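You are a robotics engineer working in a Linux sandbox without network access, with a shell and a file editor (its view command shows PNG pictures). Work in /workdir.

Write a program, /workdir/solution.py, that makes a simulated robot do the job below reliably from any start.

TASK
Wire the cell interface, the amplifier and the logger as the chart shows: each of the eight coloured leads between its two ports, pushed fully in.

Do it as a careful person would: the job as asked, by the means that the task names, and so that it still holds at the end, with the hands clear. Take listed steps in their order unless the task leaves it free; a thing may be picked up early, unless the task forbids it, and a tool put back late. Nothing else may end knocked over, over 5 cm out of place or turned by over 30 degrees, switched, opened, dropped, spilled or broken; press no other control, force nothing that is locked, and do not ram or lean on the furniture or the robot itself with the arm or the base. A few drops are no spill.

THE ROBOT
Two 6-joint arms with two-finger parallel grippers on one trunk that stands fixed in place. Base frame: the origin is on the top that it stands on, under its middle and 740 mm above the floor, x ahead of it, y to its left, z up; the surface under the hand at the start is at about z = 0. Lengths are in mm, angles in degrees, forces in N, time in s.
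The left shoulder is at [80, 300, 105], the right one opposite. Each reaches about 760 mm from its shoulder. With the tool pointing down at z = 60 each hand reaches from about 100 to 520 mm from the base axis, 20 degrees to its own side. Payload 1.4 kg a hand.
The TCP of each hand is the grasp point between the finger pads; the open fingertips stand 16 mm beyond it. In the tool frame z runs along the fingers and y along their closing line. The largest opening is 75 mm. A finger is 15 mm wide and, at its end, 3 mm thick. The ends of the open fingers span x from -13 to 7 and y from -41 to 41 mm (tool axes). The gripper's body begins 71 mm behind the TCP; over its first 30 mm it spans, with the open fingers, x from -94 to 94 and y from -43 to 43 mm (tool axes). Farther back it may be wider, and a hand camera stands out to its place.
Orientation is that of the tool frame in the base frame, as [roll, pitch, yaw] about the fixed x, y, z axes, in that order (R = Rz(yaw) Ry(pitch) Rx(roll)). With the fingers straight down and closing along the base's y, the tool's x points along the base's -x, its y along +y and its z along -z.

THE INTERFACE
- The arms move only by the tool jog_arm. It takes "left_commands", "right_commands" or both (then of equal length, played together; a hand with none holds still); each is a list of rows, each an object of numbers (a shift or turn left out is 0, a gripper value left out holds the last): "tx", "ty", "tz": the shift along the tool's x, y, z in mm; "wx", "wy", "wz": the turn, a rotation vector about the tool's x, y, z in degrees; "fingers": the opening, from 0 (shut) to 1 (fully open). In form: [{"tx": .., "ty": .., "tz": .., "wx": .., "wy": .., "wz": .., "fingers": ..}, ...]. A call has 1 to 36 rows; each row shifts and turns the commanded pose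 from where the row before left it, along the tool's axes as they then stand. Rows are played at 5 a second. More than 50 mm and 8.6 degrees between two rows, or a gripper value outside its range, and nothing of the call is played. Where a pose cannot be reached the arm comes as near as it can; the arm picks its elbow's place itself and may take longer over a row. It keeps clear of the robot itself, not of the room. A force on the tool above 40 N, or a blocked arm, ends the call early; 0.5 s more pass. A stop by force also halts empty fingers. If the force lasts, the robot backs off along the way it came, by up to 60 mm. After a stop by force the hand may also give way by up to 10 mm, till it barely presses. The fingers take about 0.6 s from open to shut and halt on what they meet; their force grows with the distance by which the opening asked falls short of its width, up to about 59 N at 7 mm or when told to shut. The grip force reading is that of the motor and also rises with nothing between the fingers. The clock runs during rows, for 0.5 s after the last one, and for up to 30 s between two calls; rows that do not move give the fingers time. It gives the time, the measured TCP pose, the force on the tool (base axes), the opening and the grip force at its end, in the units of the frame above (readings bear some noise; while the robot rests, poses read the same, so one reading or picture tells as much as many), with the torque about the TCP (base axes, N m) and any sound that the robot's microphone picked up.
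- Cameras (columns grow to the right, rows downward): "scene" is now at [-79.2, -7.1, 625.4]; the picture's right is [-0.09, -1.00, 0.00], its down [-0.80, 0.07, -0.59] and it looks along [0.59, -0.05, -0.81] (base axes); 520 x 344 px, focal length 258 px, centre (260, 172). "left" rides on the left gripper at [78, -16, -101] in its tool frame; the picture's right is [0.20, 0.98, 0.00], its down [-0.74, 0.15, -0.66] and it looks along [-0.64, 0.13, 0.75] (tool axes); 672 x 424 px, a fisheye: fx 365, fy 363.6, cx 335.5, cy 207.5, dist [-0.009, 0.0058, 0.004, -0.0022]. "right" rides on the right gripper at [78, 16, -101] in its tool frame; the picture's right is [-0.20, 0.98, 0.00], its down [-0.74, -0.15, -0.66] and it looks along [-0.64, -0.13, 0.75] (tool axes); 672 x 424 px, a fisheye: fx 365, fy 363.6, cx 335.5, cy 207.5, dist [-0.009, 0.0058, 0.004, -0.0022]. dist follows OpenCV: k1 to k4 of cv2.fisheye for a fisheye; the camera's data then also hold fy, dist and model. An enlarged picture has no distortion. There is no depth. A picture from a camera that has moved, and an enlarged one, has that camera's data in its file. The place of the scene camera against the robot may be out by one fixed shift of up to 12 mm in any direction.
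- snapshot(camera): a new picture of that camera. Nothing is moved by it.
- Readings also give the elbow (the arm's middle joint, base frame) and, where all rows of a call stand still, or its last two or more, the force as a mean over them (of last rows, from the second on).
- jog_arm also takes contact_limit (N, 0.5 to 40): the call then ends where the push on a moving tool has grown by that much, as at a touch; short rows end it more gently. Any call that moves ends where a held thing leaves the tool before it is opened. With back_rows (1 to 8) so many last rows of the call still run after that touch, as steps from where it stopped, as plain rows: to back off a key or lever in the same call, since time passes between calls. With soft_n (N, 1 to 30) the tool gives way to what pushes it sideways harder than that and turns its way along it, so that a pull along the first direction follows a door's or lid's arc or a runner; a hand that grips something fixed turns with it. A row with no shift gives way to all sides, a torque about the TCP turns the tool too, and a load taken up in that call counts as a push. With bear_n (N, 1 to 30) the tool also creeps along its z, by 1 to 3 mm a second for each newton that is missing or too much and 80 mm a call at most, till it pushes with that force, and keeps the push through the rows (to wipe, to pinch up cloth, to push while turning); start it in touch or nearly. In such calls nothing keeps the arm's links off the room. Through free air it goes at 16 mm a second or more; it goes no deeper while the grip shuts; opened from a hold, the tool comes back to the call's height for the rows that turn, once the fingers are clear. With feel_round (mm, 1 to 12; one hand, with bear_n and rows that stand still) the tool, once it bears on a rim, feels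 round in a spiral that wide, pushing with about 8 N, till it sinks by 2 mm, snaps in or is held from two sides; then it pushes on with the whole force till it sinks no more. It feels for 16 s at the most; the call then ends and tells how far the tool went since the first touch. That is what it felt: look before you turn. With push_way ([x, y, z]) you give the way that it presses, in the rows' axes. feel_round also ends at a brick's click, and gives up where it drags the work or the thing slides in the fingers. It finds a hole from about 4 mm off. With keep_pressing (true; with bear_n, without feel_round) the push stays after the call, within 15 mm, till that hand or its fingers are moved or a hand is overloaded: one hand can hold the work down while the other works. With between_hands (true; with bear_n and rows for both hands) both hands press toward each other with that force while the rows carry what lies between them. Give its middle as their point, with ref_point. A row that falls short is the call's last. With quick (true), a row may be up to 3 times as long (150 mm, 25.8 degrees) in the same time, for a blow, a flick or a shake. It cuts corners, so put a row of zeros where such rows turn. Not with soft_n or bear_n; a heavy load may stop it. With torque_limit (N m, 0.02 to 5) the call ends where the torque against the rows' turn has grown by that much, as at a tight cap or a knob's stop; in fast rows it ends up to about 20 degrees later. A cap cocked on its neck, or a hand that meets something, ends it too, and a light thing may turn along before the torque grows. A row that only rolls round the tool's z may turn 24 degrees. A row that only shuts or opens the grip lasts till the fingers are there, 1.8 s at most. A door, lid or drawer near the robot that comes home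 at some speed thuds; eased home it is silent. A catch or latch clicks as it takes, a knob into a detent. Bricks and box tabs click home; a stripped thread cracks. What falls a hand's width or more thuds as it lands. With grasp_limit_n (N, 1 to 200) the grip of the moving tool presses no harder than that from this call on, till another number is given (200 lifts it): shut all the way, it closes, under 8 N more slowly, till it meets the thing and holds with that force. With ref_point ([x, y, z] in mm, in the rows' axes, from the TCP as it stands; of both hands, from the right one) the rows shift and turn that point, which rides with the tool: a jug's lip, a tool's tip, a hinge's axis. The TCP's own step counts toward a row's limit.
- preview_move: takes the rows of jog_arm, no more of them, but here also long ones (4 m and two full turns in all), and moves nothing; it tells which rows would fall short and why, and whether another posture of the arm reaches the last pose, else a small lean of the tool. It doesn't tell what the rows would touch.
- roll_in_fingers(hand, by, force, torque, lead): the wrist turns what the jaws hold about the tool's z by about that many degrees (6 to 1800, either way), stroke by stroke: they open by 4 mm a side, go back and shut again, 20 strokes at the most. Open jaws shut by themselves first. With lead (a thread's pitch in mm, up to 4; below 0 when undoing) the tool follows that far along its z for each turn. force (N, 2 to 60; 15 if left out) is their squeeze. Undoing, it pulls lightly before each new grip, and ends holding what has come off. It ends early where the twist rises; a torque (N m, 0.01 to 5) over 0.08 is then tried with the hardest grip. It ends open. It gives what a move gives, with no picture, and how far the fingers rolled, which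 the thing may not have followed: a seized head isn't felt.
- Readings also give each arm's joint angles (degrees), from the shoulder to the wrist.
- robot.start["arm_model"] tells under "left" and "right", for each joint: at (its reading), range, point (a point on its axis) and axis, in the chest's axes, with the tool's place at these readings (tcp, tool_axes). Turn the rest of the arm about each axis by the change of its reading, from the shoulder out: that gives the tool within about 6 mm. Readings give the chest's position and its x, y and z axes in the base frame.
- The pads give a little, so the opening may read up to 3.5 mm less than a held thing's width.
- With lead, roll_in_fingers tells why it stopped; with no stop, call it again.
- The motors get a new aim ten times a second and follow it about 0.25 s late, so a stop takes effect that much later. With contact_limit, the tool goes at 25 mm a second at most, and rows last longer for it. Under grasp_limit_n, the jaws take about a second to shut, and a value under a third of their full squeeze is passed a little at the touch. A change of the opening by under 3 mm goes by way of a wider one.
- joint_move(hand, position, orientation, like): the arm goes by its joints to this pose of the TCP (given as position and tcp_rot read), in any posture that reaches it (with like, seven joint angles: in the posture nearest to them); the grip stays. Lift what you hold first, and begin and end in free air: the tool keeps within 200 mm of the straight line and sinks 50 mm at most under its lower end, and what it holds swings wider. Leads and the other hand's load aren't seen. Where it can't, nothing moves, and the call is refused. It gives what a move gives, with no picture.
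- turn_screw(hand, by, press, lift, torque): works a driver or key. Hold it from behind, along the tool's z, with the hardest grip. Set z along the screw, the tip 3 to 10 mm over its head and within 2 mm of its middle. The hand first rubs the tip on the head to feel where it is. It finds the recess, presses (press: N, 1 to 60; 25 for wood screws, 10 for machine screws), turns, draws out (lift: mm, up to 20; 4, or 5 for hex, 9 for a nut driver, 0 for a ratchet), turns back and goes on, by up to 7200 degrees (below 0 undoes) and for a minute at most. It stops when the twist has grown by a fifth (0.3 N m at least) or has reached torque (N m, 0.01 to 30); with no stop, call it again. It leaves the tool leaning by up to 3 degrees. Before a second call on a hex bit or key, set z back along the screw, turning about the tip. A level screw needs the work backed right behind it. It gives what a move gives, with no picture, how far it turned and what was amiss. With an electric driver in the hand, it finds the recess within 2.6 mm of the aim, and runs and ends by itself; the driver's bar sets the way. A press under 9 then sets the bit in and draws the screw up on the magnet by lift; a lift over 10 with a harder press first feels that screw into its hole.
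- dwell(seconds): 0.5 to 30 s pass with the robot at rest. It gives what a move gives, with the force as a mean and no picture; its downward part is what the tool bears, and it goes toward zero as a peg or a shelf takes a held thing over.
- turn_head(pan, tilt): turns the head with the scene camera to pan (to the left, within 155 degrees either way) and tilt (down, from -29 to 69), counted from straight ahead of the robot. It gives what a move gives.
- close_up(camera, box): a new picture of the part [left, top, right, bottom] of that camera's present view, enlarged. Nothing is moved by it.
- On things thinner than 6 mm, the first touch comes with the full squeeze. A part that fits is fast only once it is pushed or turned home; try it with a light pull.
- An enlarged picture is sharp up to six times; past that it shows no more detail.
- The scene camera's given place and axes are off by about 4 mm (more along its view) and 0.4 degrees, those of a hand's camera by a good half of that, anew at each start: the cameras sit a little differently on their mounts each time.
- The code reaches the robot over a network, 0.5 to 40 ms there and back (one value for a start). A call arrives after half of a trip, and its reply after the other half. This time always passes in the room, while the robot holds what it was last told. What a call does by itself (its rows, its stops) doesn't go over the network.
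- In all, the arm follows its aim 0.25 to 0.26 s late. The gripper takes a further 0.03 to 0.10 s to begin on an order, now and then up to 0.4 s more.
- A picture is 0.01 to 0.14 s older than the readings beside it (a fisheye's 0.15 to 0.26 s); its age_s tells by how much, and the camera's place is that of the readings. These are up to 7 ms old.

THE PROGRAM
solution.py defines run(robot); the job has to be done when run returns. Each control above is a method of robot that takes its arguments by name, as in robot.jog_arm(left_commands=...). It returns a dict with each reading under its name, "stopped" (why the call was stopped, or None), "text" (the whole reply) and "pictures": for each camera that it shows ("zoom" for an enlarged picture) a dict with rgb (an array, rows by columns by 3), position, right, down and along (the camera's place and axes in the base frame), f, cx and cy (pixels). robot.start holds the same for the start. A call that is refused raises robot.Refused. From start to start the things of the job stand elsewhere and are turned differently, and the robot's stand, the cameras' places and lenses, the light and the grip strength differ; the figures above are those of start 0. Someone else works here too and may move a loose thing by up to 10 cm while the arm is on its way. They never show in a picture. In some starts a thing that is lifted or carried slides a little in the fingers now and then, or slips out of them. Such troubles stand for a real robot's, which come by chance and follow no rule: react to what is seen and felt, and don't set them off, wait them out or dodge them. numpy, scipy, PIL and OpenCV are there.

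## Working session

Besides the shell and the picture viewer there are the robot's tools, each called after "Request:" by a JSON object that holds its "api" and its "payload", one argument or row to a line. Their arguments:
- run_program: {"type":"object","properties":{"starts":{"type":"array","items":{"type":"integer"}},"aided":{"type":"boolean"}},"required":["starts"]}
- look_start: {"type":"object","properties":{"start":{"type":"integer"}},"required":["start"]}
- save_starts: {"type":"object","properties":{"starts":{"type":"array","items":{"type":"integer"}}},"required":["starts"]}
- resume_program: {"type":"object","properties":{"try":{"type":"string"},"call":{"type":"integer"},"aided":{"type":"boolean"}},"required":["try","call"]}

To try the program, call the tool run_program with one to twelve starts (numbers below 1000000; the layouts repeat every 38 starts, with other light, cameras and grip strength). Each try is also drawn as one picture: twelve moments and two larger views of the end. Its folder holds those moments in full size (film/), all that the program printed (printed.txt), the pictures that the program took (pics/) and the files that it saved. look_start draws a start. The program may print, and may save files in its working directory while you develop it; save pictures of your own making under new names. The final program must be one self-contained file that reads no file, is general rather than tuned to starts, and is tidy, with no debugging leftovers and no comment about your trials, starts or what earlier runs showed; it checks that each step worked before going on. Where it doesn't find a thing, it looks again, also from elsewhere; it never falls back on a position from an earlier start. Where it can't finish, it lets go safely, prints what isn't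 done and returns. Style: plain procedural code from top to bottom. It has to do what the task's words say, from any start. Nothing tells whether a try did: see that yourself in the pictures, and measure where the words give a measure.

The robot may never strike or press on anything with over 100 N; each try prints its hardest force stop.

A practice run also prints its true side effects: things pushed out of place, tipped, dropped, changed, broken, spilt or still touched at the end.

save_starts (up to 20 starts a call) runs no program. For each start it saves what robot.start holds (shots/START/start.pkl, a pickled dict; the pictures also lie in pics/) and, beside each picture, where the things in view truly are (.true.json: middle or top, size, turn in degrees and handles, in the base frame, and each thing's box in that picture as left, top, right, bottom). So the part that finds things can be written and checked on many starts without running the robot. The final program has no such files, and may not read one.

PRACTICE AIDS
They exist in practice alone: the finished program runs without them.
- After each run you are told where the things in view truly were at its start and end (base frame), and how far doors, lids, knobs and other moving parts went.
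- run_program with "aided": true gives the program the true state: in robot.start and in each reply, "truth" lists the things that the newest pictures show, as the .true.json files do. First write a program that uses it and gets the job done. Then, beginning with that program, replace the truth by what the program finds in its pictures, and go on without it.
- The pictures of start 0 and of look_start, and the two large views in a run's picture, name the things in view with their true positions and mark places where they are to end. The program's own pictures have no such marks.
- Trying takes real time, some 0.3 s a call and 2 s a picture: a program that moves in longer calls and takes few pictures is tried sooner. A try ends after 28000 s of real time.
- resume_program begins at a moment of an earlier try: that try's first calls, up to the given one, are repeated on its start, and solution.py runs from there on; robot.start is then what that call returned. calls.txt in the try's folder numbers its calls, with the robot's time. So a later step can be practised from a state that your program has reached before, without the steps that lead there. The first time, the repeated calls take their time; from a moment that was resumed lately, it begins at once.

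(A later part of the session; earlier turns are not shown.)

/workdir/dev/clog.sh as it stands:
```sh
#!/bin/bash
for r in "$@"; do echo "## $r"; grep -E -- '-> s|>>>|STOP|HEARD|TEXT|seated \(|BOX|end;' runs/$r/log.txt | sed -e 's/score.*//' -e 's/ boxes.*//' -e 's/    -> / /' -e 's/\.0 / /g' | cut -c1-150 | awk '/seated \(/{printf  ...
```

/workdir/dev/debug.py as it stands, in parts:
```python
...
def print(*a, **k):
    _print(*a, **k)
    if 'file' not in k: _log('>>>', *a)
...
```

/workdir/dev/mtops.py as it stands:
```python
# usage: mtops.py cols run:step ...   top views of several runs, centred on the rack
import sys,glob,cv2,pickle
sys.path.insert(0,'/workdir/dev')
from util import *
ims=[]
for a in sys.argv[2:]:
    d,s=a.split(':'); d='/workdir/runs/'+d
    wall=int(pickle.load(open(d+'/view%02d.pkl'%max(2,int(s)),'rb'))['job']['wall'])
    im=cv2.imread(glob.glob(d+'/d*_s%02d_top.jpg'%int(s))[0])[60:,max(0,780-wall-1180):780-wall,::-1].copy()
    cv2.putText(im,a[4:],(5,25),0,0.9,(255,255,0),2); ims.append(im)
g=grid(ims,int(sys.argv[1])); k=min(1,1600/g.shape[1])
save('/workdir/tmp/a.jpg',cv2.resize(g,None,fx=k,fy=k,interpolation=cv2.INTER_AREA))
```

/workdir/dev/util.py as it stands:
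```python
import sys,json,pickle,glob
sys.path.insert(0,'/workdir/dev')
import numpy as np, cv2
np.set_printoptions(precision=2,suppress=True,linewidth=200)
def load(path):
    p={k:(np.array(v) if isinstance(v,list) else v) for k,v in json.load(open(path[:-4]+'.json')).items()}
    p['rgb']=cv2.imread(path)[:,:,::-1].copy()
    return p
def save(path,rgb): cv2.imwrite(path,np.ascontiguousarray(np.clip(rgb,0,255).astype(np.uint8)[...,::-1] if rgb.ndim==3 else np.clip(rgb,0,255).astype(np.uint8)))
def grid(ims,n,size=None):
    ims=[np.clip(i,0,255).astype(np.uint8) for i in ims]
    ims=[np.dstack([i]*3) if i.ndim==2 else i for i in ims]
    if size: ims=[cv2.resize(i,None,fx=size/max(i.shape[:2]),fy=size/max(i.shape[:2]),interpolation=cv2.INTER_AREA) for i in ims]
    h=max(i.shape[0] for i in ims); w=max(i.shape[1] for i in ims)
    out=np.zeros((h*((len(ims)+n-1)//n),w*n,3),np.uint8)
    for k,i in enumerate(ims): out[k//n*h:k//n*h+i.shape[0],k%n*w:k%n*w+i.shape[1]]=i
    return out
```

Request:
{"api": "run_program", "payload": {
  "starts": [0,36,3,19,6,4,5,7,8,9,11,13]
}}

```text
start 0: the program ran to its end; ended at 1087 s after 797 calls; force stops 0; side effects: none; picture: runs/022_start0/film.png
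truly, at the start (base frame, mm): yellow lead middle [206.0, 156.0, 3.0]; yellow plug middle [223.0, 339.0, 7.0], turned -78.0 degrees; yellow plug middle [185.0, -25.0, 7.0], turned -112.0 degrees; purple lead middle [151.0, 73.0, 3.0]; purple plug middle [172.0, 256.0, 7.0], turned 147.0 degrees; purple plug middle [141.0, -110.0, 7.0], turned -177.0 degrees; white lead middle [290.0, 229.0, 3.0]; white plug middle [293.0, 412.0, 7.0], turned -70.0 degrees; white plug middle [286.0, 47.0, 7.0], turned -106.0 degrees; red lead middle [341.0, 196.0, 3.0]; red plug middle [351.0, 378.0, 7.0], turned -76.0 degrees; red plug middle [329.0, 14.0, 7.0], turned -113.0 degrees; green lead middle [174.0, -290.0, 3.0]; green plug middle [184.0, -107.0, 7.0], turned -72.0 degrees; green plug middle [163.0, -471.0, 7.0], turned -109.0 degrees; black lead middle [306.0, -171.0, 6.0]
truly, at the end (base frame, mm): yellow lead middle [310.0, 25.0, 24.0]; yellow plug middle [364.0, 161.0, 42.0], turned 81.0 degrees; yellow plug middle [399.0, -83.0, 42.0], turned -113.0 degrees; purple lead middle [294.0, -32.0, 38.0]; purple plug middle [398.0, -115.0, 42.0], turned 55.0 degrees; purple plug middle [378.0, 66.0, 42.0], turned -173.0 degrees; white lead middle [307.0, -208.0, 35.0]; white plug middle [398.0, -179.0, 42.0], turned -60.0 degrees; white plug middle [398.0, -273.0, 42.0], turned 178.0 degrees; red lead middle [305.0, 94.0, 19.0]; red plug middle [399.0, -19.0, 42.0], turned 54.0 degrees; red plug middle [355.0, 224.0, 42.0], turned 175.0 degrees; green lead middle [299.0, 25.0, 23.0]; green plug middle [369.0, 129.0, 42.0], turned 48.0 degrees; green plug middle [399.0, -51.0, 42.0], turned -161.0 degrees; black lead middle [307.0, -258.0, 20.0]
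green lead: the panel is not seen well
all eight leads are fully in

start 36: the program ran to its end; ended at 989 s after 712 calls; force stops 0; side effects: none; picture: runs/022_start36/film.png
truly, at the start (base frame, mm): yellow lead middle [140.0, 357.0, 4.0]; yellow plug middle [111.0, 537.0, 7.0], turned -132.0 degrees; yellow plug middle [168.0, 177.0, 7.0], turned -30.0 degrees; purple lead middle [139.0, 333.0, 3.0]; purple plug middle [160.0, 514.0, 7.0], turned -85.0 degrees; purple plug middle [116.0, 152.0, 7.0], turned -115.0 degrees; white lead middle [284.0, 429.0, 3.0]; white plug middle [264.0, 611.0, 7.0], turned -63.0 degrees; white plug middle [303.0, 248.0, 7.0], turned -99.0 degrees; red lead middle [352.0, 417.0, 3.0]; red plug middle [347.0, 599.0, 7.0], turned -72.0 degrees; red plug middle [355.0, 234.0, 7.0], turned -108.0 degrees; green lead middle [227.0, 20.0, 4.0]; green plug middle [228.0, 203.0, 7.0], turned -11.0 degrees; green plug middle [223.0, -161.0, 7.0], turned -135.0 degrees; black lead middle [250.0, -89.0, 3.0]
truly, at the end (base frame, mm): yellow lead middle [328.0, 247.0, 32.0]; yellow plug middle [399.0, 371.0, 42.0], turned 83.0 degrees; yellow plug middle [399.0, 117.0, 42.0], turned -104.0 degrees; purple lead middle [322.0, 158.0, 26.0]; purple plug middle [399.0, 275.0, 42.0], turned -55.0 degrees; purple plug middle [399.0, 85.0, 42.0], turned 112.0 degrees; white lead middle [308.0, -28.0, 20.0]; white plug middle [399.0, -73.0, 42.0], turned 10.0 degrees; white plug middle [399.0, 21.0, 42.0], turned -120.0 degrees; red lead middle [337.0, 306.0, 22.0]; red plug middle [399.0, 435.0, 42.0], turned 86.0 degrees; red plug middle [399.0, 181.0, 42.0], turned -103.0 degrees; green lead middle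 [313.0, 242.0, 22.0]; green plug middle [398.0, 149.0, 42.0], turned 56.0 degrees; green plug middle [399.0, 339.0, 42.0], turned -103.0 degrees; black lead middle [297.0, -60.0, 22.0]
all eight leads are fully in

start 3: the program ran to its end; ended at 1089 s after 768 calls; force stops 0; side effects: none; picture: runs/022_start3/film.png
truly, at the start (base frame, mm): yellow lead middle [190.0, 288.0, 3.0]; yellow plug middle [178.0, 471.0, 7.0], turned -72.0 degrees; yellow plug middle [200.0, 106.0, 7.0], turned -108.0 degrees; purple lead middle [261.0, 320.0, 3.0]; purple plug middle [268.0, 503.0, 7.0], turned -78.0 degrees; purple plug middle [252.0, 138.0, 7.0], turned -114.0 degrees; white lead middle [305.0, 310.0, 3.0]; white plug middle [304.0, 493.0, 7.0], turned -69.0 degrees; white plug middle [304.0, 128.0, 7.0], turned -106.0 degrees; red lead middle [373.0, 288.0, 3.0]; red plug middle [403.0, 470.0, 7.0], turned -25.0 degrees; red plug middle [383.0, 105.0, 7.0], turned -124.0 degrees; green lead middle [123.0, -84.0, 3.0]; green plug middle [64.0, 89.0, 7.0], turned -50.0 degrees; green plug middle [181.0, -257.0, 7.0], turned -87.0 degrees; black lead middle [214.0, -172.0, 3.0]
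truly, at the end (base frame, mm): yellow lead middle [314.0, 139.0, 29.0]; yellow plug middle [399.0, 17.0, 42.0], turned 94.0 degrees; yellow plug middle [372.0, 276.0, 42.0], turned -114.0 degrees; purple lead middle [316.0, 58.0, 23.0]; purple plug middle [384.0, 181.0, 42.0], turned 79.0 degrees; purple plug middle [398.0, -15.0, 42.0], turned -113.0 degrees; white lead middle [301.0, -129.0, 16.0]; white plug middle [398.0, -79.0, 42.0], turned 43.0 degrees; white plug middle [398.0, -173.0, 42.0], turned 90.0 degrees; red lead middle [305.0, 208.0, 32.0]; red plug middle [364.0, 340.0, 42.0], turned -80.0 degrees; red plug middle [398.0, 81.0, 42.0], turned 109.0 degrees; green lead middle [327.0, 114.0, 34.0]; green plug middle [398.0, 49.0, 42.0], turned 172.0 degrees; green plug middle [376.0, 244.0, 42.0], turned -83.0 degrees; black lead middle [297.0, -159.0, 24.0]
white lead: the plug is not seen well in the fingers
white lead: the fingers shut on 18.2 mm
all eight leads are fully in

start 19: the program ran to its end; ended at 1954 s after 1249 calls; force stops 12, the hardest at 57 N; side effects: sc cell tipped; sc amp tipped; sc cell was pushed out of place; sc amp was pushed out of place; picture: runs/022_start19/film.png
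truly, at the start (base frame, mm): yellow lead middle [147.0, 151.0, 3.0]; yellow plug middle [196.0, 327.0, 7.0], turned -90.0 degrees; yellow plug middle [96.0, -24.0, 7.0], turned -127.0 degrees; purple lead middle [207.0, 211.0, 3.0]; purple plug middle [255.0, 387.0, 7.0], turned -91.0 degrees; purple plug middle [157.0, 35.0, 7.0], turned -127.0 degrees; white lead middle [306.0, 243.0, 3.0]; white plug middle [309.0, 425.0, 7.0], turned -70.0 degrees; white plug middle [302.0, 61.0, 7.0], turned -107.0 degrees; red lead middle [363.0, 91.0, 3.0]; red plug middle [341.0, 272.0, 7.0], turned -66.0 degrees; red plug middle [383.0, -91.0, 7.0], turned -103.0 degrees; green lead middle [148.0, -245.0, 3.0]; green plug middle [155.0, -62.0, 7.0], turned -71.0 degrees; black lead middle [194.0, -211.0, 3.0]; black plug middle [204.0, -29.0, 7.0], turned -72.0 degrees
truly, at the end (base frame, mm): yellow lead middle [201.0, 248.0, 3.0]; yellow plug middle [251.0, 89.0, 7.0], turned 130.0 degrees; yellow plug middle [252.0, 412.0, 7.0], turned 56.0 degrees; purple lead middle [377.0, -12.0, 164.0]; purple plug middle [404.0, 98.0, 123.0], turned 141.0 degrees; purple plug middle [375.0, -116.0, 123.0], turned -65.0 degrees; white lead middle [336.0, -214.0, 125.0]; white plug middle [396.0, -176.0, 122.0], turned -158.0 degrees; white plug middle [399.0, -273.0, 42.0], turned 104.0 degrees; red lead middle [404.0, 125.0, 139.0]; red plug middle [468.0, 245.0, 122.0], turned 157.0 degrees; red plug middle [344.0, 50.0, 47.0], turned -160.0 degrees; green lead middle [246.0, 210.0, 16.0]; green plug middle [169.0, 47.0, 8.0], turned -44.0 degrees; green plug middle [314.0, 379.0, 7.0], turned 150.0 degrees; black lead middle [330.0, -259.0, 118.0]
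 the measured one
green lead: the plug is not where it was
green lead: the fingers shut on 24.1 mm
yellow lead: there is no room for the hand
green lead: the left arm was stopped: stopped in row 35 (left hand): the force on the tool passed its limit at 41 N (the readings are from after the stop); the commanded pose is now the measured one
green lead: the left arm was stopped: stopped in row 4 (left hand): the force on the tool passed its limit at 42 N (the readings are from after the stop); the commanded pose is now the measured one
green lead: the left arm was stopped: stopped in row 21 (left hand): the force on the tool passed its limit at 43 N (the readings are from after the stop); the commanded pose is now the measured one
green lead: the left arm was stopped: stopped in row 35 (left hand): the force on the tool passed its limit at 43 N (the readings are from after the stop); the commanded pose is now the measured one
green lead: the left arm is held back
green lead: the left arm was stopped: stopped in row 24 (left hand): the force on the tool passed its limit at 57 N (the readings are from after the stop); the commanded pose is now the measured one
green lead: the left arm was stopped: stopped in row 24 (left hand): the force on the tool passed its limit at 52 N (the readings are from after the stop); the commanded pose is now the measured one
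green lead: the left arm was stopped: stopped in row 24 (left hand): the force on the tool passed its limit at 52 N (the readings are from after the stop); the commanded pose is now the measured one
green lead: the left arm was stopped: stopped in row 31 (left hand): the force on the tool passed its limit at 46 N (the readings are from after the stop); the commanded pose is now the measured one
green lead: the left arm was stopped: stopped in row 26 (left hand): the force on the tool passed its limit at 46 N (the readings are from after the stop); the commanded pose is now the measured one
yellow lead: the panel is not seen well
green lead: the left arm was stopped: stopped in row 36 (left hand): the force on the tool passed its limit at 44 N (the readings are from after the stop); the commanded pose is now the measured one
green lead: the left arm was stopped: stopped in row 34 (left hand): the force on the tool passed its limit at 44 N (the readings are from after the stop); the commanded pose is now the measured one
yellow lead: the panel is not seen well
not done, or not seen to be fully in: yellow, green

start 6: the program ran to its end; ended at 1070 s after 754 calls; force stops 0; side effects: none; picture: runs/022_start6/film.png
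truly, at the start (base frame, mm): yellow lead middle [98.0, 73.0, 3.0]; yellow plug middle [140.0, 251.0, 7.0], turned -90.0 degrees; yellow plug middle [53.0, -104.0, 7.0], turned -125.0 degrees; purple lead middle [216.0, 160.0, 3.0]; purple plug middle [244.0, 340.0, 7.0], turned -85.0 degrees; purple plug middle [187.0, -20.0, 7.0], turned -120.0 degrees; white lead middle [280.0, 128.0, 3.0]; white plug middle [278.0, 310.0, 7.0], turned -68.0 degrees; white plug middle [281.0, -55.0, 7.0], turned -105.0 degrees; red lead middle [370.0, 121.0, 3.0]; red plug middle [375.0, 304.0, 7.0], turned -68.0 degrees; red plug middle [376.0, -61.0, 7.0], turned -112.0 degrees; green lead middle [244.0, -405.0, 4.0]; green plug middle [222.0, -227.0, 7.0], turned -73.0 degrees; green plug middle [249.0, -586.0, 7.0], turned -158.0 degrees; black lead middle [262.0, -315.0, 3.0]
truly, at the end (base frame, mm): yellow lead middle [313.0, -11.0, 42.0]; yellow plug middle [398.0, -133.0, 42.0], turned 9.0 degrees; yellow plug middle [379.0, 123.0, 42.0], turned 103.0 degrees; purple lead middle [310.0, -84.0, 27.0]; purple plug middle [384.0, 28.0, 42.0], turned 70.0 degrees; purple plug middle [399.0, -165.0, 42.0], turned -93.0 degrees; white lead middle [312.0, -249.0, 36.0]; white plug middle [399.0, -229.0, 42.0], turned -73.0 degrees; white plug middle [398.0, -323.0, 42.0], turned 141.0 degrees; red lead middle [310.0, 57.0, 32.0]; red plug middle [399.0, -69.0, 42.0], turned -72.0 degrees; red plug middle [375.0, 187.0, 42.0], turned 100.0 degrees; green lead middle [301.0, -7.0, 21.0]; green plug middle [399.0, -101.0, 42.0], turned -73.0 degrees; green plug middle [381.0, 91.0, 42.0], turned 96.0 degrees; black lead middle [243.0, -320.0, 10.0]
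black lead: the plug is not where it was
white lead: the plug is not seen well in the fingers
black lead: the plug is not where it was
not done, or not seen to be fully in: black

start 4: the program ran to its end; ended at 1000 s after 730 calls; force stops 0; side effects: none; picture: runs/022_start4/film.png
truly, at the start (base frame, mm): yellow lead middle [197.0, 125.0, 3.0]; yellow plug middle [213.0, 307.0, 7.0], turned -81.0 degrees; yellow plug middle [179.0, -57.0, 7.0], turned -117.0 degrees; purple lead middle [252.0, 161.0, 3.0]; purple plug middle [269.0, 342.0, 7.0], turned -81.0 degrees; purple plug middle [234.0, -21.0, 7.0], turned -117.0 degrees; white lead middle [392.0, 195.0, 3.0]; white plug middle [400.0, 378.0, 7.0], turned -72.0 degrees; white plug middle [382.0, 13.0, 7.0], turned -108.0 degrees; red lead middle [335.0, 201.0, 3.0]; red plug middle [331.0, 384.0, 7.0], turned -72.0 degrees; red plug middle [336.0, 19.0, 7.0], turned -109.0 degrees; green lead middle [154.0, -306.0, 3.0]; green plug middle [177.0, -124.0, 7.0], turned -76.0 degrees; green plug middle [130.0, -486.0, 7.0], turned -113.0 degrees; black lead middle [242.0, -298.0, 3.0]
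truly, at the end (base frame, mm): yellow lead middle [325.0, -5.0, 35.0]; yellow plug middle [398.0, -133.0, 42.0], turned 53.0 degrees; yellow plug middle [399.0, 121.0, 42.0], turned 93.0 degrees; purple lead middle [315.0, -75.0, 33.0]; purple plug middle [399.0, 25.0, 42.0], turned 81.0 degrees; purple plug middle [399.0, -165.0, 42.0], turned -83.0 degrees; white lead middle [306.0, -263.0, 34.0]; white plug middle [399.0, -229.0, 42.0], turned -90.0 degrees; white plug middle [399.0, -323.0, 42.0], turned 138.0 degrees; red lead middle [324.0, 58.0, 22.0]; red plug middle [399.0, 185.0, 42.0], turned -36.0 degrees; red plug middle [399.0, -69.0, 42.0], turned -125.0 degrees; green lead middle [306.0, -9.0, 35.0]; green plug middle [399.0, 89.0, 42.0], turned -156.0 degrees; green plug middle [398.0, -101.0, 42.0], turned -147.0 degrees; black lead middle [298.0, -308.0, 21.0]
all eight leads are fully in

start 5: the program ran to its end; ended at 1023 s after 735 calls; force stops 0; side effects: none; picture: runs/022_start5/film.png
truly, at the start (base frame, mm): yellow lead middle [201.0, 197.0, 3.0]; yellow plug middle [229.0, 378.0, 7.0], turned -85.0 degrees; yellow plug middle [171.0, 17.0, 7.0], turned -120.0 degrees; purple lead middle [264.0, 343.0, 3.0]; purple plug middle [271.0, 526.0, 7.0], turned -78.0 degrees; purple plug middle [255.0, 161.0, 7.0], turned -114.0 degrees; white lead middle [382.0, 245.0, 5.0]; white plug middle [401.0, 428.0, 7.0], turned -85.0 degrees; white plug middle [386.0, 63.0, 7.0], turned 57.0 degrees; red lead middle [356.0, 324.0, 3.0]; red plug middle [354.0, 506.0, 7.0], turned -72.0 degrees; red plug middle [355.0, 141.0, 7.0], turned 106.0 degrees; green lead middle [234.0, -296.0, 3.0]; green plug middle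 [226.0, -110.0, 7.0], turned -9.0 degrees; green plug middle [305.0, -466.0, 7.0], turned -141.0 degrees; black lead middle [213.0, -117.0, 3.0]
truly, at the end (base frame, mm): yellow lead middle [327.0, 143.0, 39.0]; yellow plug middle [399.0, 271.0, 42.0], turned 85.0 degrees; yellow plug middle [399.0, 17.0, 42.0], turned -96.0 degrees; purple lead middle [313.0, 80.0, 23.0]; purple plug middle [398.0, -15.0, 42.0], turned 107.0 degrees; purple plug middle [399.0, 175.0, 42.0], turned -112.0 degrees; white lead middle [301.0, -134.0, 23.0]; white plug middle [398.0, -173.0, 42.0], turned -15.0 degrees; white plug middle [398.0, -79.0, 42.0], turned -176.0 degrees; red lead middle [332.0, 212.0, 29.0]; red plug middle [399.0, 335.0, 42.0], turned 87.0 degrees; red plug middle [399.0, 81.0, 42.0], turned -99.0 degrees; green lead middle [305.0, 145.0, 32.0]; green plug middle [398.0, 49.0, 42.0], turned -63.0 degrees; green plug middle [399.0, 239.0, 42.0], turned 110.0 degrees; black lead middle [300.0, -164.0, 26.0]
all eight leads are fully in

start 7: the program ran to its end; ended at 1026 s after 737 calls; force stops 0; side effects: none; picture: runs/022_start7/film.png
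truly, at the start (base frame, mm): yellow lead middle [177.0, 141.0, 6.0]; yellow plug middle [189.0, 324.0, 7.0], turned -30.0 degrees; yellow plug middle [151.0, -39.0, 7.0], turned -178.0 degrees; purple lead middle [214.0, 220.0, 3.0]; purple plug middle [260.0, 397.0, 7.0], turned -89.0 degrees; purple plug middle [167.0, 44.0, 7.0], turned 98.0 degrees; white lead middle [305.0, 210.0, 3.0]; white plug middle [304.0, 393.0, 7.0], turned -69.0 degrees; white plug middle [304.0, 28.0, 7.0], turned -106.0 degrees; red lead middle [387.0, 198.0, 3.0]; red plug middle [439.0, 374.0, 7.0], turned -86.0 degrees; red plug middle [348.0, 20.0, 7.0], turned -127.0 degrees; green lead middle [193.0, -300.0, 3.0]; green plug middle [161.0, -118.0, 7.0], turned -62.0 degrees; green plug middle [195.0, -481.0, 7.0], turned -84.0 degrees; black lead middle [225.0, -189.0, 6.0]
truly, at the end (base frame, mm): yellow lead middle [333.0, 36.0, 25.0]; yellow plug middle [399.0, -83.0, 42.0], turned 78.0 degrees; yellow plug middle [398.0, 171.0, 42.0], turned -125.0 degrees; purple lead middle [318.0, -36.0, 27.0]; purple plug middle [398.0, 75.0, 42.0], turned 80.0 degrees; purple plug middle [399.0, -115.0, 42.0], turned -111.0 degrees; white lead middle [297.0, -231.0, 23.0]; white plug middle [398.0, -179.0, 42.0], turned 22.0 degrees; white plug middle [399.0, -273.0, 42.0], turned -172.0 degrees; red lead middle [326.0, 107.0, 23.0]; red plug middle [399.0, -19.0, 42.0], turned 85.0 degrees; red plug middle [399.0, 235.0, 42.0], turned -98.0 degrees; green lead middle [312.0, 46.0, 36.0]; green plug middle [399.0, -51.0, 42.0], turned 64.0 degrees; green plug middle [398.0, 139.0, 42.0], turned -47.0 degrees; black lead middle [298.0, -261.0, 24.0]
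all eight leads are fully in

start 8: the program ran to its end; ended at 1010 s after 724 calls; force stops 0; side effects: none; picture: runs/022_start8/film.png
truly, at the start (base frame, mm): yellow lead middle [157.0, 17.0, 3.0]; yellow plug middle [125.0, 197.0, 7.0], turned -66.0 degrees; yellow plug middle [187.0, -163.0, 7.0], turned -102.0 degrees; purple lead middle [265.0, 115.0, 3.0]; purple plug middle [261.0, 297.0, 7.0], turned -75.0 degrees; purple plug middle [268.0, -68.0, 7.0], turned -110.0 degrees; white lead middle [358.0, 108.0, 3.0]; white plug middle [410.0, 282.0, 7.0], turned -76.0 degrees; white plug middle [305.0, -66.0, 7.0], turned -124.0 degrees; red lead middle [372.0, 75.0, 4.0]; red plug middle [370.0, 255.0, 7.0], turned -88.0 degrees; red plug middle [374.0, -106.0, 7.0], turned -128.0 degrees; green lead middle [176.0, -364.0, 4.0]; green plug middle [134.0, -186.0, 7.0], turned 63.0 degrees; green plug middle [225.0, -542.0, 7.0], turned -69.0 degrees; black lead middle [221.0, -376.0, 3.0]
truly, at the end (base frame, mm): yellow lead middle [317.0, -58.0, 43.0]; yellow plug middle [399.0, -183.0, 42.0], turned 32.0 degrees; yellow plug middle [385.0, 74.0, 42.0], turned -172.0 degrees; purple lead middle [323.0, -145.0, 26.0]; purple plug middle [390.0, -22.0, 42.0], turned 92.0 degrees; purple plug middle [399.0, -215.0, 42.0], turned -96.0 degrees; white lead middle [288.0, -327.0, 21.0]; white plug middle [398.0, -279.0, 42.0], turned 50.0 degrees; white plug middle [378.0, -382.0, 41.0], turned -158.0 degrees; red lead middle [328.0, 6.0, 19.0]; red plug middle [399.0, -119.0, 42.0], turned 58.0 degrees; red plug middle [382.0, 138.0, 42.0], turned 155.0 degrees; green lead middle [325.0, -54.0, 24.0]; green plug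 middle [387.0, 42.0, 42.0], turned -165.0 degrees; green plug middle [399.0, -151.0, 42.0], turned 90.0 degrees; black lead middle [300.0, -363.0, 18.0]
all eight leads are fully in

start 9: the program ran to its end; ended at 1020 s after 760 calls; force stops 0; side effects: none; picture: runs/022_start9/film.png
truly, at the start (base frame, mm): yellow lead middle [132.0, 182.0, 3.0]; yellow plug middle [111.0, 0.0, 7.0], turned -118.0 degrees; purple lead middle [189.0, 142.0, 3.0]; purple plug middle [190.0, 325.0, 7.0], turned -76.0 degrees; purple plug middle [186.0, -40.0, 7.0], turned -112.0 degrees; white lead middle [308.0, 236.0, 3.0]; white plug middle [313.0, 419.0, 7.0], turned -71.0 degrees; white plug middle [301.0, 54.0, 7.0], turned -107.0 degrees; red lead middle [381.0, 179.0, 3.0]; red plug middle [385.0, 362.0, 7.0], turned -70.0 degrees; red plug middle [387.0, -3.0, 7.0], turned -113.0 degrees; green lead middle [179.0, -266.0, 3.0]; green plug middle [129.0, -90.0, 7.0], turned -54.0 degrees; green plug middle [226.0, -442.0, 7.0], turned -90.0 degrees; black lead middle [262.0, -200.0, 4.0]; black plug middle [259.0, -17.0, 7.0], turned -60.0 degrees
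truly, at the end (base frame, mm): yellow lead middle [319.0, 43.0, 38.0]; yellow plug middle [398.0, -83.0, 42.0], turned -20.0 degrees; yellow plug middle [387.0, 174.0, 42.0], turned -96.0 degrees; purple lead middle [306.0, -23.0, 25.0]; purple plug middle [398.0, -115.0, 42.0], turned 72.0 degrees; purple plug middle [388.0, 78.0, 42.0], turned -120.0 degrees; white lead middle [305.0, -227.0, 26.0]; white plug middle [398.0, -273.0, 42.0], turned 41.0 degrees; white plug middle [399.0, -179.0, 42.0], turned -124.0 degrees; red lead middle [319.0, 109.0, 25.0]; red plug middle [386.0, 238.0, 42.0], turned -30.0 degrees; red plug middle [399.0, -19.0, 42.0], turned -153.0 degrees; green lead middle [303.0, 43.0, 25.0]; green plug middle [387.0, 143.0, 42.0], turned 59.0 degrees; green plug middle [398.0, -51.0, 42.0], turned -153.0 degrees; black lead middle [297.0, -260.0, 21.0]
all eight leads are fully in

start 11: the program ran to its end; ended at 1003 s after 740 calls; force stops 0; side effects: none; picture: runs/022_start11/film.png
truly, at the start (base frame, mm): yellow lead middle [129.0, 111.0, 3.0]; yellow plug middle [153.0, 292.0, 7.0], turned -84.0 degrees; yellow plug middle [103.0, -70.0, 7.0], turned -119.0 degrees; purple lead middle [182.0, 74.0, 3.0]; purple plug middle [188.0, 256.0, 7.0], turned -78.0 degrees; purple plug middle [175.0, -108.0, 7.0], turned -113.0 degrees; white lead middle [280.0, 127.0, 3.0]; white plug middle [292.0, 310.0, 7.0], turned -73.0 degrees; white plug middle [267.0, -54.0, 7.0], turned -109.0 degrees; red lead middle [404.0, 192.0, 3.0]; red plug middle [460.0, 366.0, 7.0], turned -94.0 degrees; red plug middle [351.0, 15.0, 7.0], turned -121.0 degrees; green lead middle [227.0, -308.0, 3.0]; green plug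 middle [229.0, -126.0, 7.0], turned -70.0 degrees; green plug middle [222.0, -491.0, 7.0], turned -106.0 degrees; black lead middle [271.0, -314.0, 3.0]
truly, at the end (base frame, mm): yellow lead middle [321.0, -6.0, 37.0]; yellow plug middle [390.0, 127.0, 42.0], turned 160.0 degrees; purple lead middle [312.0, -70.0, 24.0]; purple plug middle [399.0, -165.0, 42.0], turned 87.0 degrees; purple plug middle [395.0, 31.0, 42.0], turned -169.0 degrees; white lead middle [306.0, -277.0, 26.0]; white plug middle [398.0, -323.0, 42.0], turned 7.0 degrees; white plug middle [398.0, -229.0, 42.0], turned -131.0 degrees; red lead middle [327.0, 55.0, 21.0]; red plug middle [398.0, -69.0, 42.0], turned 82.0 degrees; red plug middle [387.0, 191.0, 42.0], turned -114.0 degrees; green lead middle [306.0, -6.0, 23.0]; green plug middle [392.0, 95.0, 42.0], turned 55.0 degrees; green plug middle [399.0, -101.0, 42.0], turned -135.0 degrees; black lead middle [298.0, -310.0, 21.0]; black plug middle [399.0, -261.0, 42.0], turned 40.0 degrees
all eight leads are fully in

start 13: the program ran to its end; ended at 1099 s after 789 calls; force stops 1, the hardest at 50 N; side effects: none; picture: runs/022_start13/film.png
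truly, at the start (base frame, mm): yellow lead middle [132.0, 267.0, 3.0]; yellow plug middle [130.0, 449.0, 7.0], turned -74.0 degrees; yellow plug middle [131.0, 84.0, 7.0], turned 170.0 degrees; purple lead middle [190.0, 296.0, 3.0]; purple plug middle [259.0, 466.0, 7.0], turned -106.0 degrees; purple plug middle [143.0, 117.0, 7.0], turned -55.0 degrees; white lead middle [389.0, 312.0, 3.0]; white plug middle [394.0, 494.0, 7.0], turned -71.0 degrees; white plug middle [383.0, 129.0, 7.0], turned -107.0 degrees; red lead middle [217.0, 262.0, 4.0]; red plug middle [291.0, 95.0, 7.0], turned -174.0 degrees; green lead middle [244.0, -254.0, 3.0]; green plug middle [199.0, -77.0, 7.0], turned -55.0 degrees; green plug middle [287.0, -431.0, 7.0], turned -91.0 degrees; black lead middle [184.0, -91.0, 3.0]; black plug middle [217.0, 89.0, 7.0], turned -80.0 degrees
truly, at the end (base frame, mm): yellow lead middle [334.0, 151.0, 44.0]; yellow plug middle [399.0, 271.0, 42.0], turned -52.0 degrees; yellow plug middle [398.0, 17.0, 42.0], turned -165.0 degrees; purple lead middle [318.0, 62.0, 30.0]; purple plug middle [399.0, 175.0, 42.0], turned 44.0 degrees; purple plug middle [398.0, -15.0, 42.0], turned -96.0 degrees; white lead middle [304.0, -134.0, 20.0]; white plug middle [399.0, -79.0, 42.0], turned 73.0 degrees; white plug middle [399.0, -173.0, 42.0], turned 74.0 degrees; red lead middle [334.0, 212.0, 34.0]; red plug middle [399.0, 335.0, 42.0], turned 89.0 degrees; red plug middle [399.0, 81.0, 42.0], turned -111.0 degrees; green lead middle [318.0, 160.0, 23.0]; green plug middle [398.0, 239.0, 42.0], turned -79.0 degrees; green plug middle [398.0, 49.0, 42.0], turned 118.0 degrees; black lead middle [296.0, -160.0, 29.0]
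white lead: the plug is not seen well in the fingers
white lead: the plug is not where it was
yellow lead: something is under the fingers
all eight leads are fully in
```

```bash
cd /workdir && ls runs | tail -12 | tr '\n' ' '; dev/clog.sh 022_start19 | cut -c1-170 | head -42
```

```text
022_start0 022_start11 022_start13 022_start19 022_start3 022_start36 022_start4 022_start5 022_start6 022_start7 022_start8 022_start9 ## 022_start19

[45 t51] s2 red [336. 272.] 96 left grasp -12 42 cost 2248 port (0, 0) land 229 43 -84 cpu 5.4 =>13.00
[93 t122] s3 red [199.  46.] -75 left grasp 0 42 cost 18 port (1, 1)  cpu 3.5 =>13.67
[129 t169] s4 orange [ 314. -142.] 90 right grasp 0 42 cost 2439 port (1, 0) land 234 -247 -77 cpu 4.5 =>13.35
[167 t225] s5 orange [ 248. -242.] -78 left grasp 0 42 cost 1 port (0, 1)  cpu 3.5 =>13.08
[204 t276] s6 blue [ 290. -364.] -84 right grasp 0 42 cost 2603 port (1, 5) land 337 -427 -56 cpu 3.5 =>13.22
[248 t338] s7 blue [ 342. -398.] -57 right grasp 0 42 cost 1 port (0, 4)  cpu 2.6 =>13.20
[287 t388] s8 white [304. 424.] 81 left grasp 0 42 cost 2888 MOVE to [ 230. -127.] -90 land 230 200 90 cpu 2.8
[314 t432] s9 white [224. 226.] 99 right grasp 0 42 cost 2974 port (2, 0) land 210 -450 -91 cpu 2.3 =>13.48
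[354 t489] s10 white [ 214. -506.] -72 right grasp 0 42 cost 0 port (1, 6)  cpu 2.5 =>13.16
[390 t536] s11 purple [246. 386.] 75 left grasp 0 42 cost 2999 port (0, 5) land 334 364 56 cpu 2.7 =>13.63
[431 t594] s12 purple [ 44. 164.] 162 right grasp 0 42 cost 1 port (1, 4)  cpu 1.9
[438 t608] TEXT ["right hand out of reach, approached as far as the arm can: row 3 (row 3: the arm would meet the robot's body; short by 4 mm and 0 de
[439 t610] >>> purple lead: something is under the fingers
[450 t618] s13 purple [ 44. 164.] 162 right grasp -12 42 cost 352 port (1, 4)  cpu 2.1
[456 t631] >>> purple lead: the right arm cannot get there: it found no way there; nothing moved
[467 t639] s14 purple [ 44. 164.] 162 left grasp 0 22 cost 569 MOVE to [264.7 353.8] 70  cpu 1.9
[492 t680] s15 purple [260. 352.] 114 left grasp -24 42 cost 445 port (1, 4)  cpu 1.5 =>13.44
[532 t731] s16 black [200. -30.] 87 right grasp 0 42 cost 3043 port (1, 7) land 257 -416 -77 cpu 2.7 =>13.59
[570 t786] s17 black [ 242. -441.] -72 right grasp 0 42 cost 1 port (2, 1)  cpu 2.4 =>13.48
[610 t836] s18 green [151. -64.] 87 right grasp 0 42 cost 3270 port (0, 3) land 200 -107 -84 cpu 1.5 =>12.42
[651 t894] s19 green [ 218. -112.] -87 left grasp 0 42 cost 1 port (1, 2)  cpu 1.1 =>12.19
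[709 t970] >>> green lead: the panel is not seen well
[710 t970] HEARD pop
[724 t988] s20 green [199. -55.] -57 left grasp -24 42 cost 582 port (1, 2)  cpu 1.1
[726 t1003] >>> green lead: the left arm is held back
[736 t1008] BOX MOVED 0 [-11.4 -10.9   0.    0.   -0.    1.5]
[736 t1008] s21 green [200. -54.] -57 left grasp 0 42 cost 1119 port (1, 2)  cpu 1.4
[738 t1023] >>> green lead: the left arm is held back
[748 t1029] BOX MOVED 0 [-12.2  -7.4   0.    0.   -0.   -0.6]
[748 t1029] s22 green [202. -54.] -42 right grasp 12 42 cost 800 port (1, 2)  cpu 1.6
[756 t1055] >>> green lead: the fingers shut on 18 mm
[768 t1065] s23 green [205. -57.] -36 left grasp -12 42 cost 1199 port (1, 2)  cpu 1.1
[770 t1078] >>> green lead: the left arm is held back
[780 t1084] BOX MOVED 0 [-9.2 -2.7 -0.   0.  -0.  -0.8]
[780 t1084] s24 green [201. -60.] -39 right grasp 152 42 cost 1446 MOVE to [ 231.4 -154.9] -70  cpu 1.0
[781 t1084] STOP stopped in row 25 (right hand): the force on the tool passed its limit at 53 N (the readings are from after th
[781 t1097] >>> green lead: the right arm was stopped: stopped in row 25 (right hand): the force on the tool passed its limit at 53 N (the readings ar
[782 t1097] HEARD pop
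[792 t1103] s25 green [196. -67.] -42 right grasp 12 42 cost 1820 port (1, 2)  cpu 1.0
[794 t1116] >>> green lead: the plug is not where it was
```

```bash
cd /workdir && awk '/> s18 /,/> s20 /' runs/022_start19/log.txt | grep -v '== step' | cut -c1-140; python dev/mtops.py 2 022_start19:18 022_start19:19 022_start19:20 022_start19:21
```

```text
[610 t836]    -> s18 green [151. -64.] 87 right grasp 0 42 cost 3270 port (0, 3) land 200 -107 -84 cpu 1.5
[612 t844]   lying off [-0.9  1.5  2.1  0.2 -0.3  1.6] score 0.68
[618 t852]   shut 12.8 off [ 0.  -0.1 -0.4] z 9.1
[619 t854]   bring pivot [ 142.2 -389.7    7. ]
[627 t872]   port (0, 3) off [-1.1  0.7  0.4  0.   0.1  0.4] share 1.00
[627 t872]   tip [-16.   -0.4   8.5] rot [-0.5  1.4 -0.1] slip [ 1.6 -0.2 -0.7  1.1] sh 0.60 1.00
[628 t874]   settle <lambda> 1.5 -> 1.6
[630 t875]   tip [-6.9  0.9  0. ] rot [0.2 0.4 0.1] slip [-0.9  0.1  0.2  0.2] sh 0.71 1.00
[631 t877]   PRESS 8 3  read [ 5.7 -1.  -0.7] [-0.2  1.   0.3] F [-7.  -5.2 -1.6]
[632 t877]   tip [ 3.5 -0.1 -1. ] rot [-0.4  1.7  0.5] slip [-0.1  0.1  0.1  0.6] sh 0.62 1.00
[633 t879]   PRESS 11 7  read [ 9.4 -1.2 -1.2] [-0.2  0.7  0.2] F [-10.3   1.9   7.1]
[634 t880]   PRESS 11 10  read [10.8 -1.8 -1.8] [-0.3  0.6 -0. ] F [-9.9  4.1 11. ]
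[635 t881]   PRESS 11 13 SNAP read [14.9 -2.2 -1.8] [ 0.1 -0.2 -0.5] F [-11.9   3.6  11.1]
[636 t882]   PRESS 13.7 13  read [15.3 -2.5 -2.1] [ 0.1  0.  -0.5] F [-17.1  -4.5   9.7]
[637 t883]   PRESS 13.7 0  read [11.4  1.  -0.5] [0.4 0.3 0.1] F [1.3 4.9 1.7]
[641 t887]   port (0, 3) off [-0.9  0.3  1.   0.1  0.1  0.3] share 1.00
[641 t887]   seated (0, 3) depth 12.42 score 0.65
[651 t894]    -> s19 green [ 218. -112.] -87 left grasp 0 42 cost 1 port (1, 2)  cpu 1.1
[653 t902]   lying off [ 0.9  0.4  0.5 -0.1  0.1 -1.3] score 0.65
[659 t910]   shut 12.8 off [ 0.6 -0.1 -0.3] z 7.5
[660 t912]   bring pivot [337.2 142.3  41. ]
[663 t917]   port (1, 2) off [-0.5 -1.   0.1 -0.  -0.3 -0.2] share 1.00
[663 t917]   tip [-16.8   1.1  15.1] rot [ 0.2  0.7 -0.1] slip [2.1 0.9 2.1 0.1] sh 0.64 1.00
[666 t920]   tip [-7.4 -0.4 -1.8] rot [ 0.1  1.4 -0.2] slip [-0.7 -0.1 -0.1  1.2] sh 0.65 1.00
[669 t922]   tip [-3.3  1.8 -1.4] rot [ 0.1  0.3 -0. ] slip [ 1.   0.1 -0.2  0.3] sh 0.69 1.00
[672 t924]   tip [-4.3 -0.1 -0.2] rot [-0.3 -0.1  0.1] slip [-0.   0.   0.  -0.3] sh 0.68 1.00
[673 t926]   PRESS 8 3  read [ 6.8  2.8 -0.9] [0.5 0.7 0.1] F [-5.   3.1  0.7]
[674 t926]   tip [ 2.7  0.2 -1. ] rot [ 0.4  1.4 -0.4] slip [-0.9 -0.1  0.3  0.6] sh 0.62 1.00
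[675 t929]   PRESS -10 -2  read [-15.4  -0.6  -5. ] [ 0.5  1.4 -0.7] F [ 0.9 -1.3 -0.7]
[676 t929]   tip [-13.2   1.8  -5.6] rot [ 0.5  1.5 -0.2] slip [-0.1 -0.   0.   0.1] sh 0.62 0.99
[679 t931]   tip [-4.   0.3 -0. ] rot [-0.1 -0.3  0.1] slip [ 0.8  0.1 -0.3 -0.6] sh 0.70 1.00
[680 t931] FEEL stopped in row 2 (left hand): it sank and bears again, or is held from two sides; the comm
[682 t939]   tip [12.6  0.1 -1. ] rot [ 0.4  2.2 -1.7] slip [-0.   0.   0.1 -0.3] sh 0.68 0.98
[683 t941]   PRESS 11 7  read [14.3  1.2  0.3] [-0.3 -0.3  0.4] F [-2.6 -3.9  3.3]
[684 t942]   PRESS 13.7 7  read [14.7  1.5 -0.1] [-0.1 -0.1  0.4] F [-8.9  3.9  2.6]
[685 t943]   PRESS 13.7 0  read [13.6  0.1  0.1] [-0.3  0.2  0. ] F [-1.6  0.6 -0.4]
[689 t947]   port (1, 2) off [-0.7 -0.6  0.2  0.   0.4 -0.3] share 1.00
[691 t950]   port (1, 2) off [ 0.2 -0.1 -0.2  0.   0.2  0. ] share 1.00
[693 t953]   port (1, 2) off [ 0.  -0.   0.6 -0.3  0.3 -0.3] share 1.00
[693 t953]   seated (1, 2) depth 12.19 score 0.66
[699 t961]   shut 12.8 off [ 0.2 -0.2  0.1] z 41.7
[700 t961]   port (1, 2) off [ 0.7  0.2  0.1  0.  -0.3  0.1] share 0.98
[700 t961]   tip [12.6  0.3 -0.8] rot [-0.7  0.3 -0.1] slip [ 1.9  1.4 -0.9  0.7] sh 0.75 0.98
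[701 t962]   PRESS 11 7  read [14.5  1.3 -0. ] [-0.4 -0.3  0.3] F [-6.   2.8  2.1]
[702 t963]   PRESS 11 10  read [15.5  2.3 -0.3] [-0.2 -0.6  0.5] F [-7.9 -3.1  6.5]
[703 t964]   PRESS 11 13  read [16.3  2.8 -0.6] [-0.  -0.6  0.6] F [-13.7   2.2   7.5]
[704 t965]   PRESS 11 16  read [17.1  3.7 -1.2] [ 0.  -0.5  0.6] F [-14.3  -3.5  12.5]
[705 t966]   PRESS 11 19  read [17.7  4.2 -1.5] [-0.  -0.7  0.8] F [-16.9  -4.3  15.5]
[706 t967]   PRESS 11 22  read [17.9  5.1 -1.8] [ 0.1 -0.8  1. ] F [-20.9  -3.   17.2]
[707 t968]   PRESS 11 0  read [12.5 -1.3  0.5] [-0.6 -0.3 -0. ] F [-0.9  0.1  0.3]
[708 t970]   PRESS -10 -2  read [-0.3 -5.   1.4] [-1.7 -1.8  0.9] F [12.4 -6.  -0.9]
[709 t970] >>> green lead: the panel is not seen well
[709 t970]   bring pivot [337.2 142.3  41. ]
[710 t970] HEARD pop
[724 t988]    -> s20 green [199. -55.] -57 left grasp -24 42 cost 582 port (1, 2)  cpu 1.1
```

View /workdir/tmp/a.jpg

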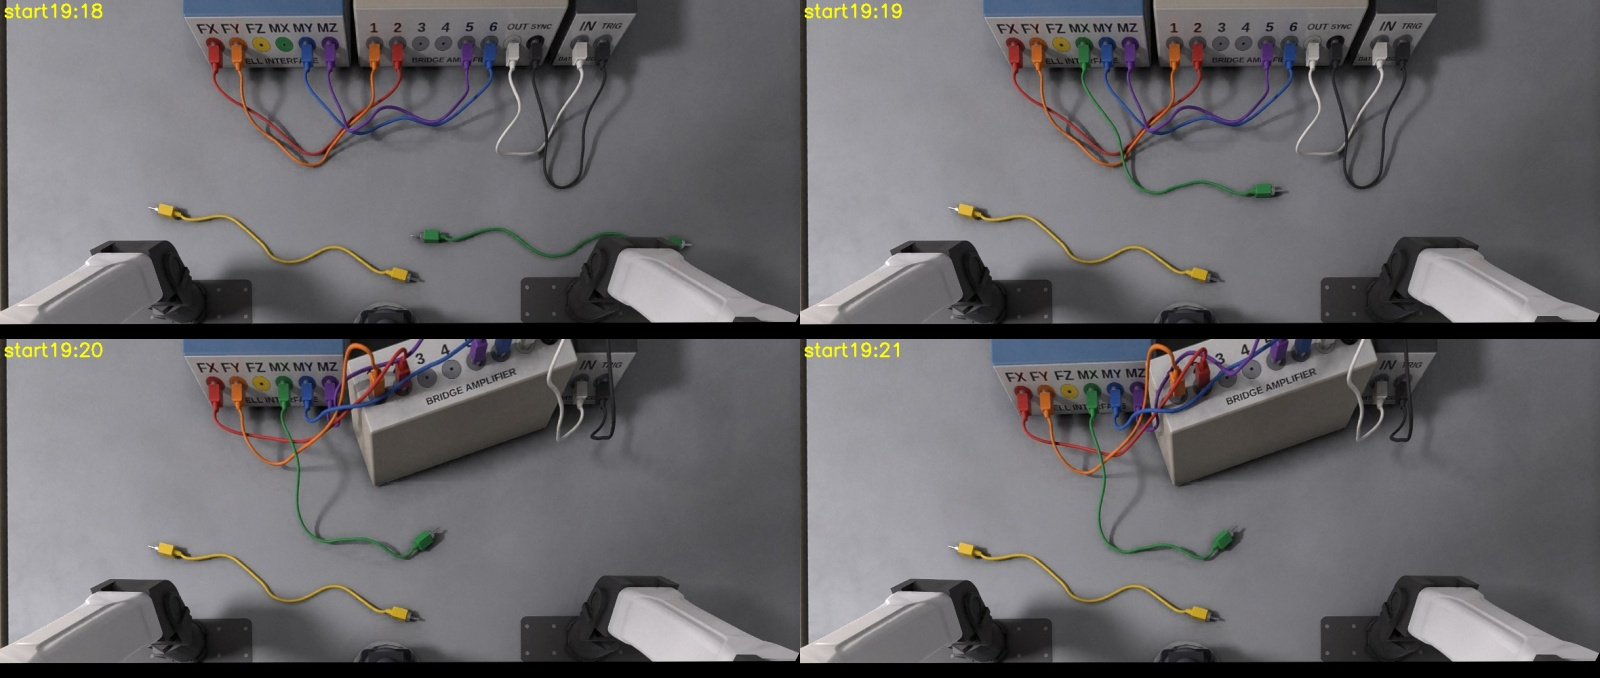

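```bash
cd /workdir && cat > dev/fly.py <<'EOF'
import sys,glob,cv2; sys.path.insert(0,'/workdir/dev')
from util import *
ims=[]
for a in sys.argv[1:]:
    d,s=a.split(':')
    for f in sorted(glob.glob('runs/%s/fly*_s%02d.jpg'%(d,int(s)))):
        im=cv2.imread(f)[...,::-1]; im=(im*min(3,110/np.median(im))).clip(0,255).astype(np.uint8).copy(); cv2.putText(im,a[4:]+' '+f[-12:-8],(5,20),0,0.6,(255,255,0),2); ims.append(im)
save('tmp/a.jpg',grid(ims,3))
EOF
python dev/fly.py 022_start19:11 022_start36:16; awk '/> s11 /,/> s12 /' runs/022_start19/log.txt | head -8 | cut -c1-150
cat > dev/land.py <<'EOF'
# planned landings against where the plug was then found
import sys,re,glob,numpy as np
for f in sorted(glob.glob('runs/%s/log.txt'%sys.argv[1])):
    L=[l for l in open(f) if '-> s' in l or '>>>' in l]
    for a,b in zip(L,L[1:]):
        m=re.search(r'-> s(\d+) (\w+) \[ *([-\d.]+) +([-\d.]+)\] (-?\d+) (left|right).*port (\(.*?\)) land (-?\d+) (-?\d+) (-?\d+)',a); n=re.search(r'-> s(\d+) (\w+) \[ *([-\d.]+) +([-\d.]+)\] (-?\d+)',b)
        if m and n and m[2]==n[2]:
            d=np.hypot(float(n[3])-int(m[8]),float(n[4])-int(m[9]))
            if d>float(sys.argv[2]): print(f[5:-8],m[1],m[2],m[6],'from',m[3],m[4],'port',m[7],'plan',m[8],m[9],m[10],'got',n[3],n[4],n[5],'off %.0f'%d)
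EOF
python dev/land.py '02[02]_*' 70;  python dev/land.py '02[02]_*' -1 | wc -l
```

```text
[390 t536]    -> s11 purple [246. 386.] 75 left grasp 0 42 cost 2999 port (0, 5) land 334 364 56 cpu 2.7
[392 t546]   lying off [-0.   1.4  1.3  0.6  0.  -0.6] score 0.70
[398 t554]   shut 12.8 off [ 0.2  0.2 -0.4] z 8.3
[399 t555]   bring pivot [163.4  91.4   7. ]
[407 t574]   port (0, 5) off [-0.7 -2.2 -0.2  0.1 -0.1 -0.2] share 0.99
[407 t574]   tip [-20.5   1.9  12. ] rot [0.1 1.  0.1] slip [-2.5  0.7 -0.   0.9] sh 0.53 0.99
[410 t576]   tip [-4.3 -1.1 -0.4] rot [ 0.2 -0.3 -0.3] slip [ 2.4  0.4 -0.7 -0.2] sh 0.62 1.00
[411 t578]   PRESS 8 3  read [7.3 0.6 0.3] [0.2 0.4 0.1] F [-5.7  2.9 -0. ]
020_start19 6 blue right from 290. -365. port (1, 5) plan 268 -418 -70 got 190. -386. -96 off 84
020_start36 16 purple left from 169. 508. port (0, 5) plan 285 516 70 got 62. 158. -153 off 422
020_start6 12 purple left from 245. 334. port (0, 5) plan 200 -159 -91 got 244. -243. -84 off 95
022_start0 11 white right from 230. 267. port (2, 0) plan 257 -476 -77 got 202. -529. -102 off 76
022_start19 11 purple left from 246. 386. port (0, 5) plan 334 364 56 got 44. 164. 162 off 352
022_start3 8 white left from 303. 488. port (1, 6) plan 161 60 105 got 111. 117. 123 off 76
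022_start36 4 blue right from 362. 72. port (1, 5) plan 176 -94 -105 got 132. -168. -123 off 86
022_start5 4 red left from 352. 497. port (0, 0) plan 187 497 98 got 112. 532. 135 off 83
022_start7 4 red left from 350. 26. port (0, 0) plan 194 403 98 got 260. 429. 66 off 71
022_start8 2 blue right from 404. -551. port (0, 4) plan 195 194 91 got 233. 281. 90 off 95
022_start8 9 purple left from 250. 300. port (0, 5) plan 293 231 63 got 172. 207. 93 off 123
146
```

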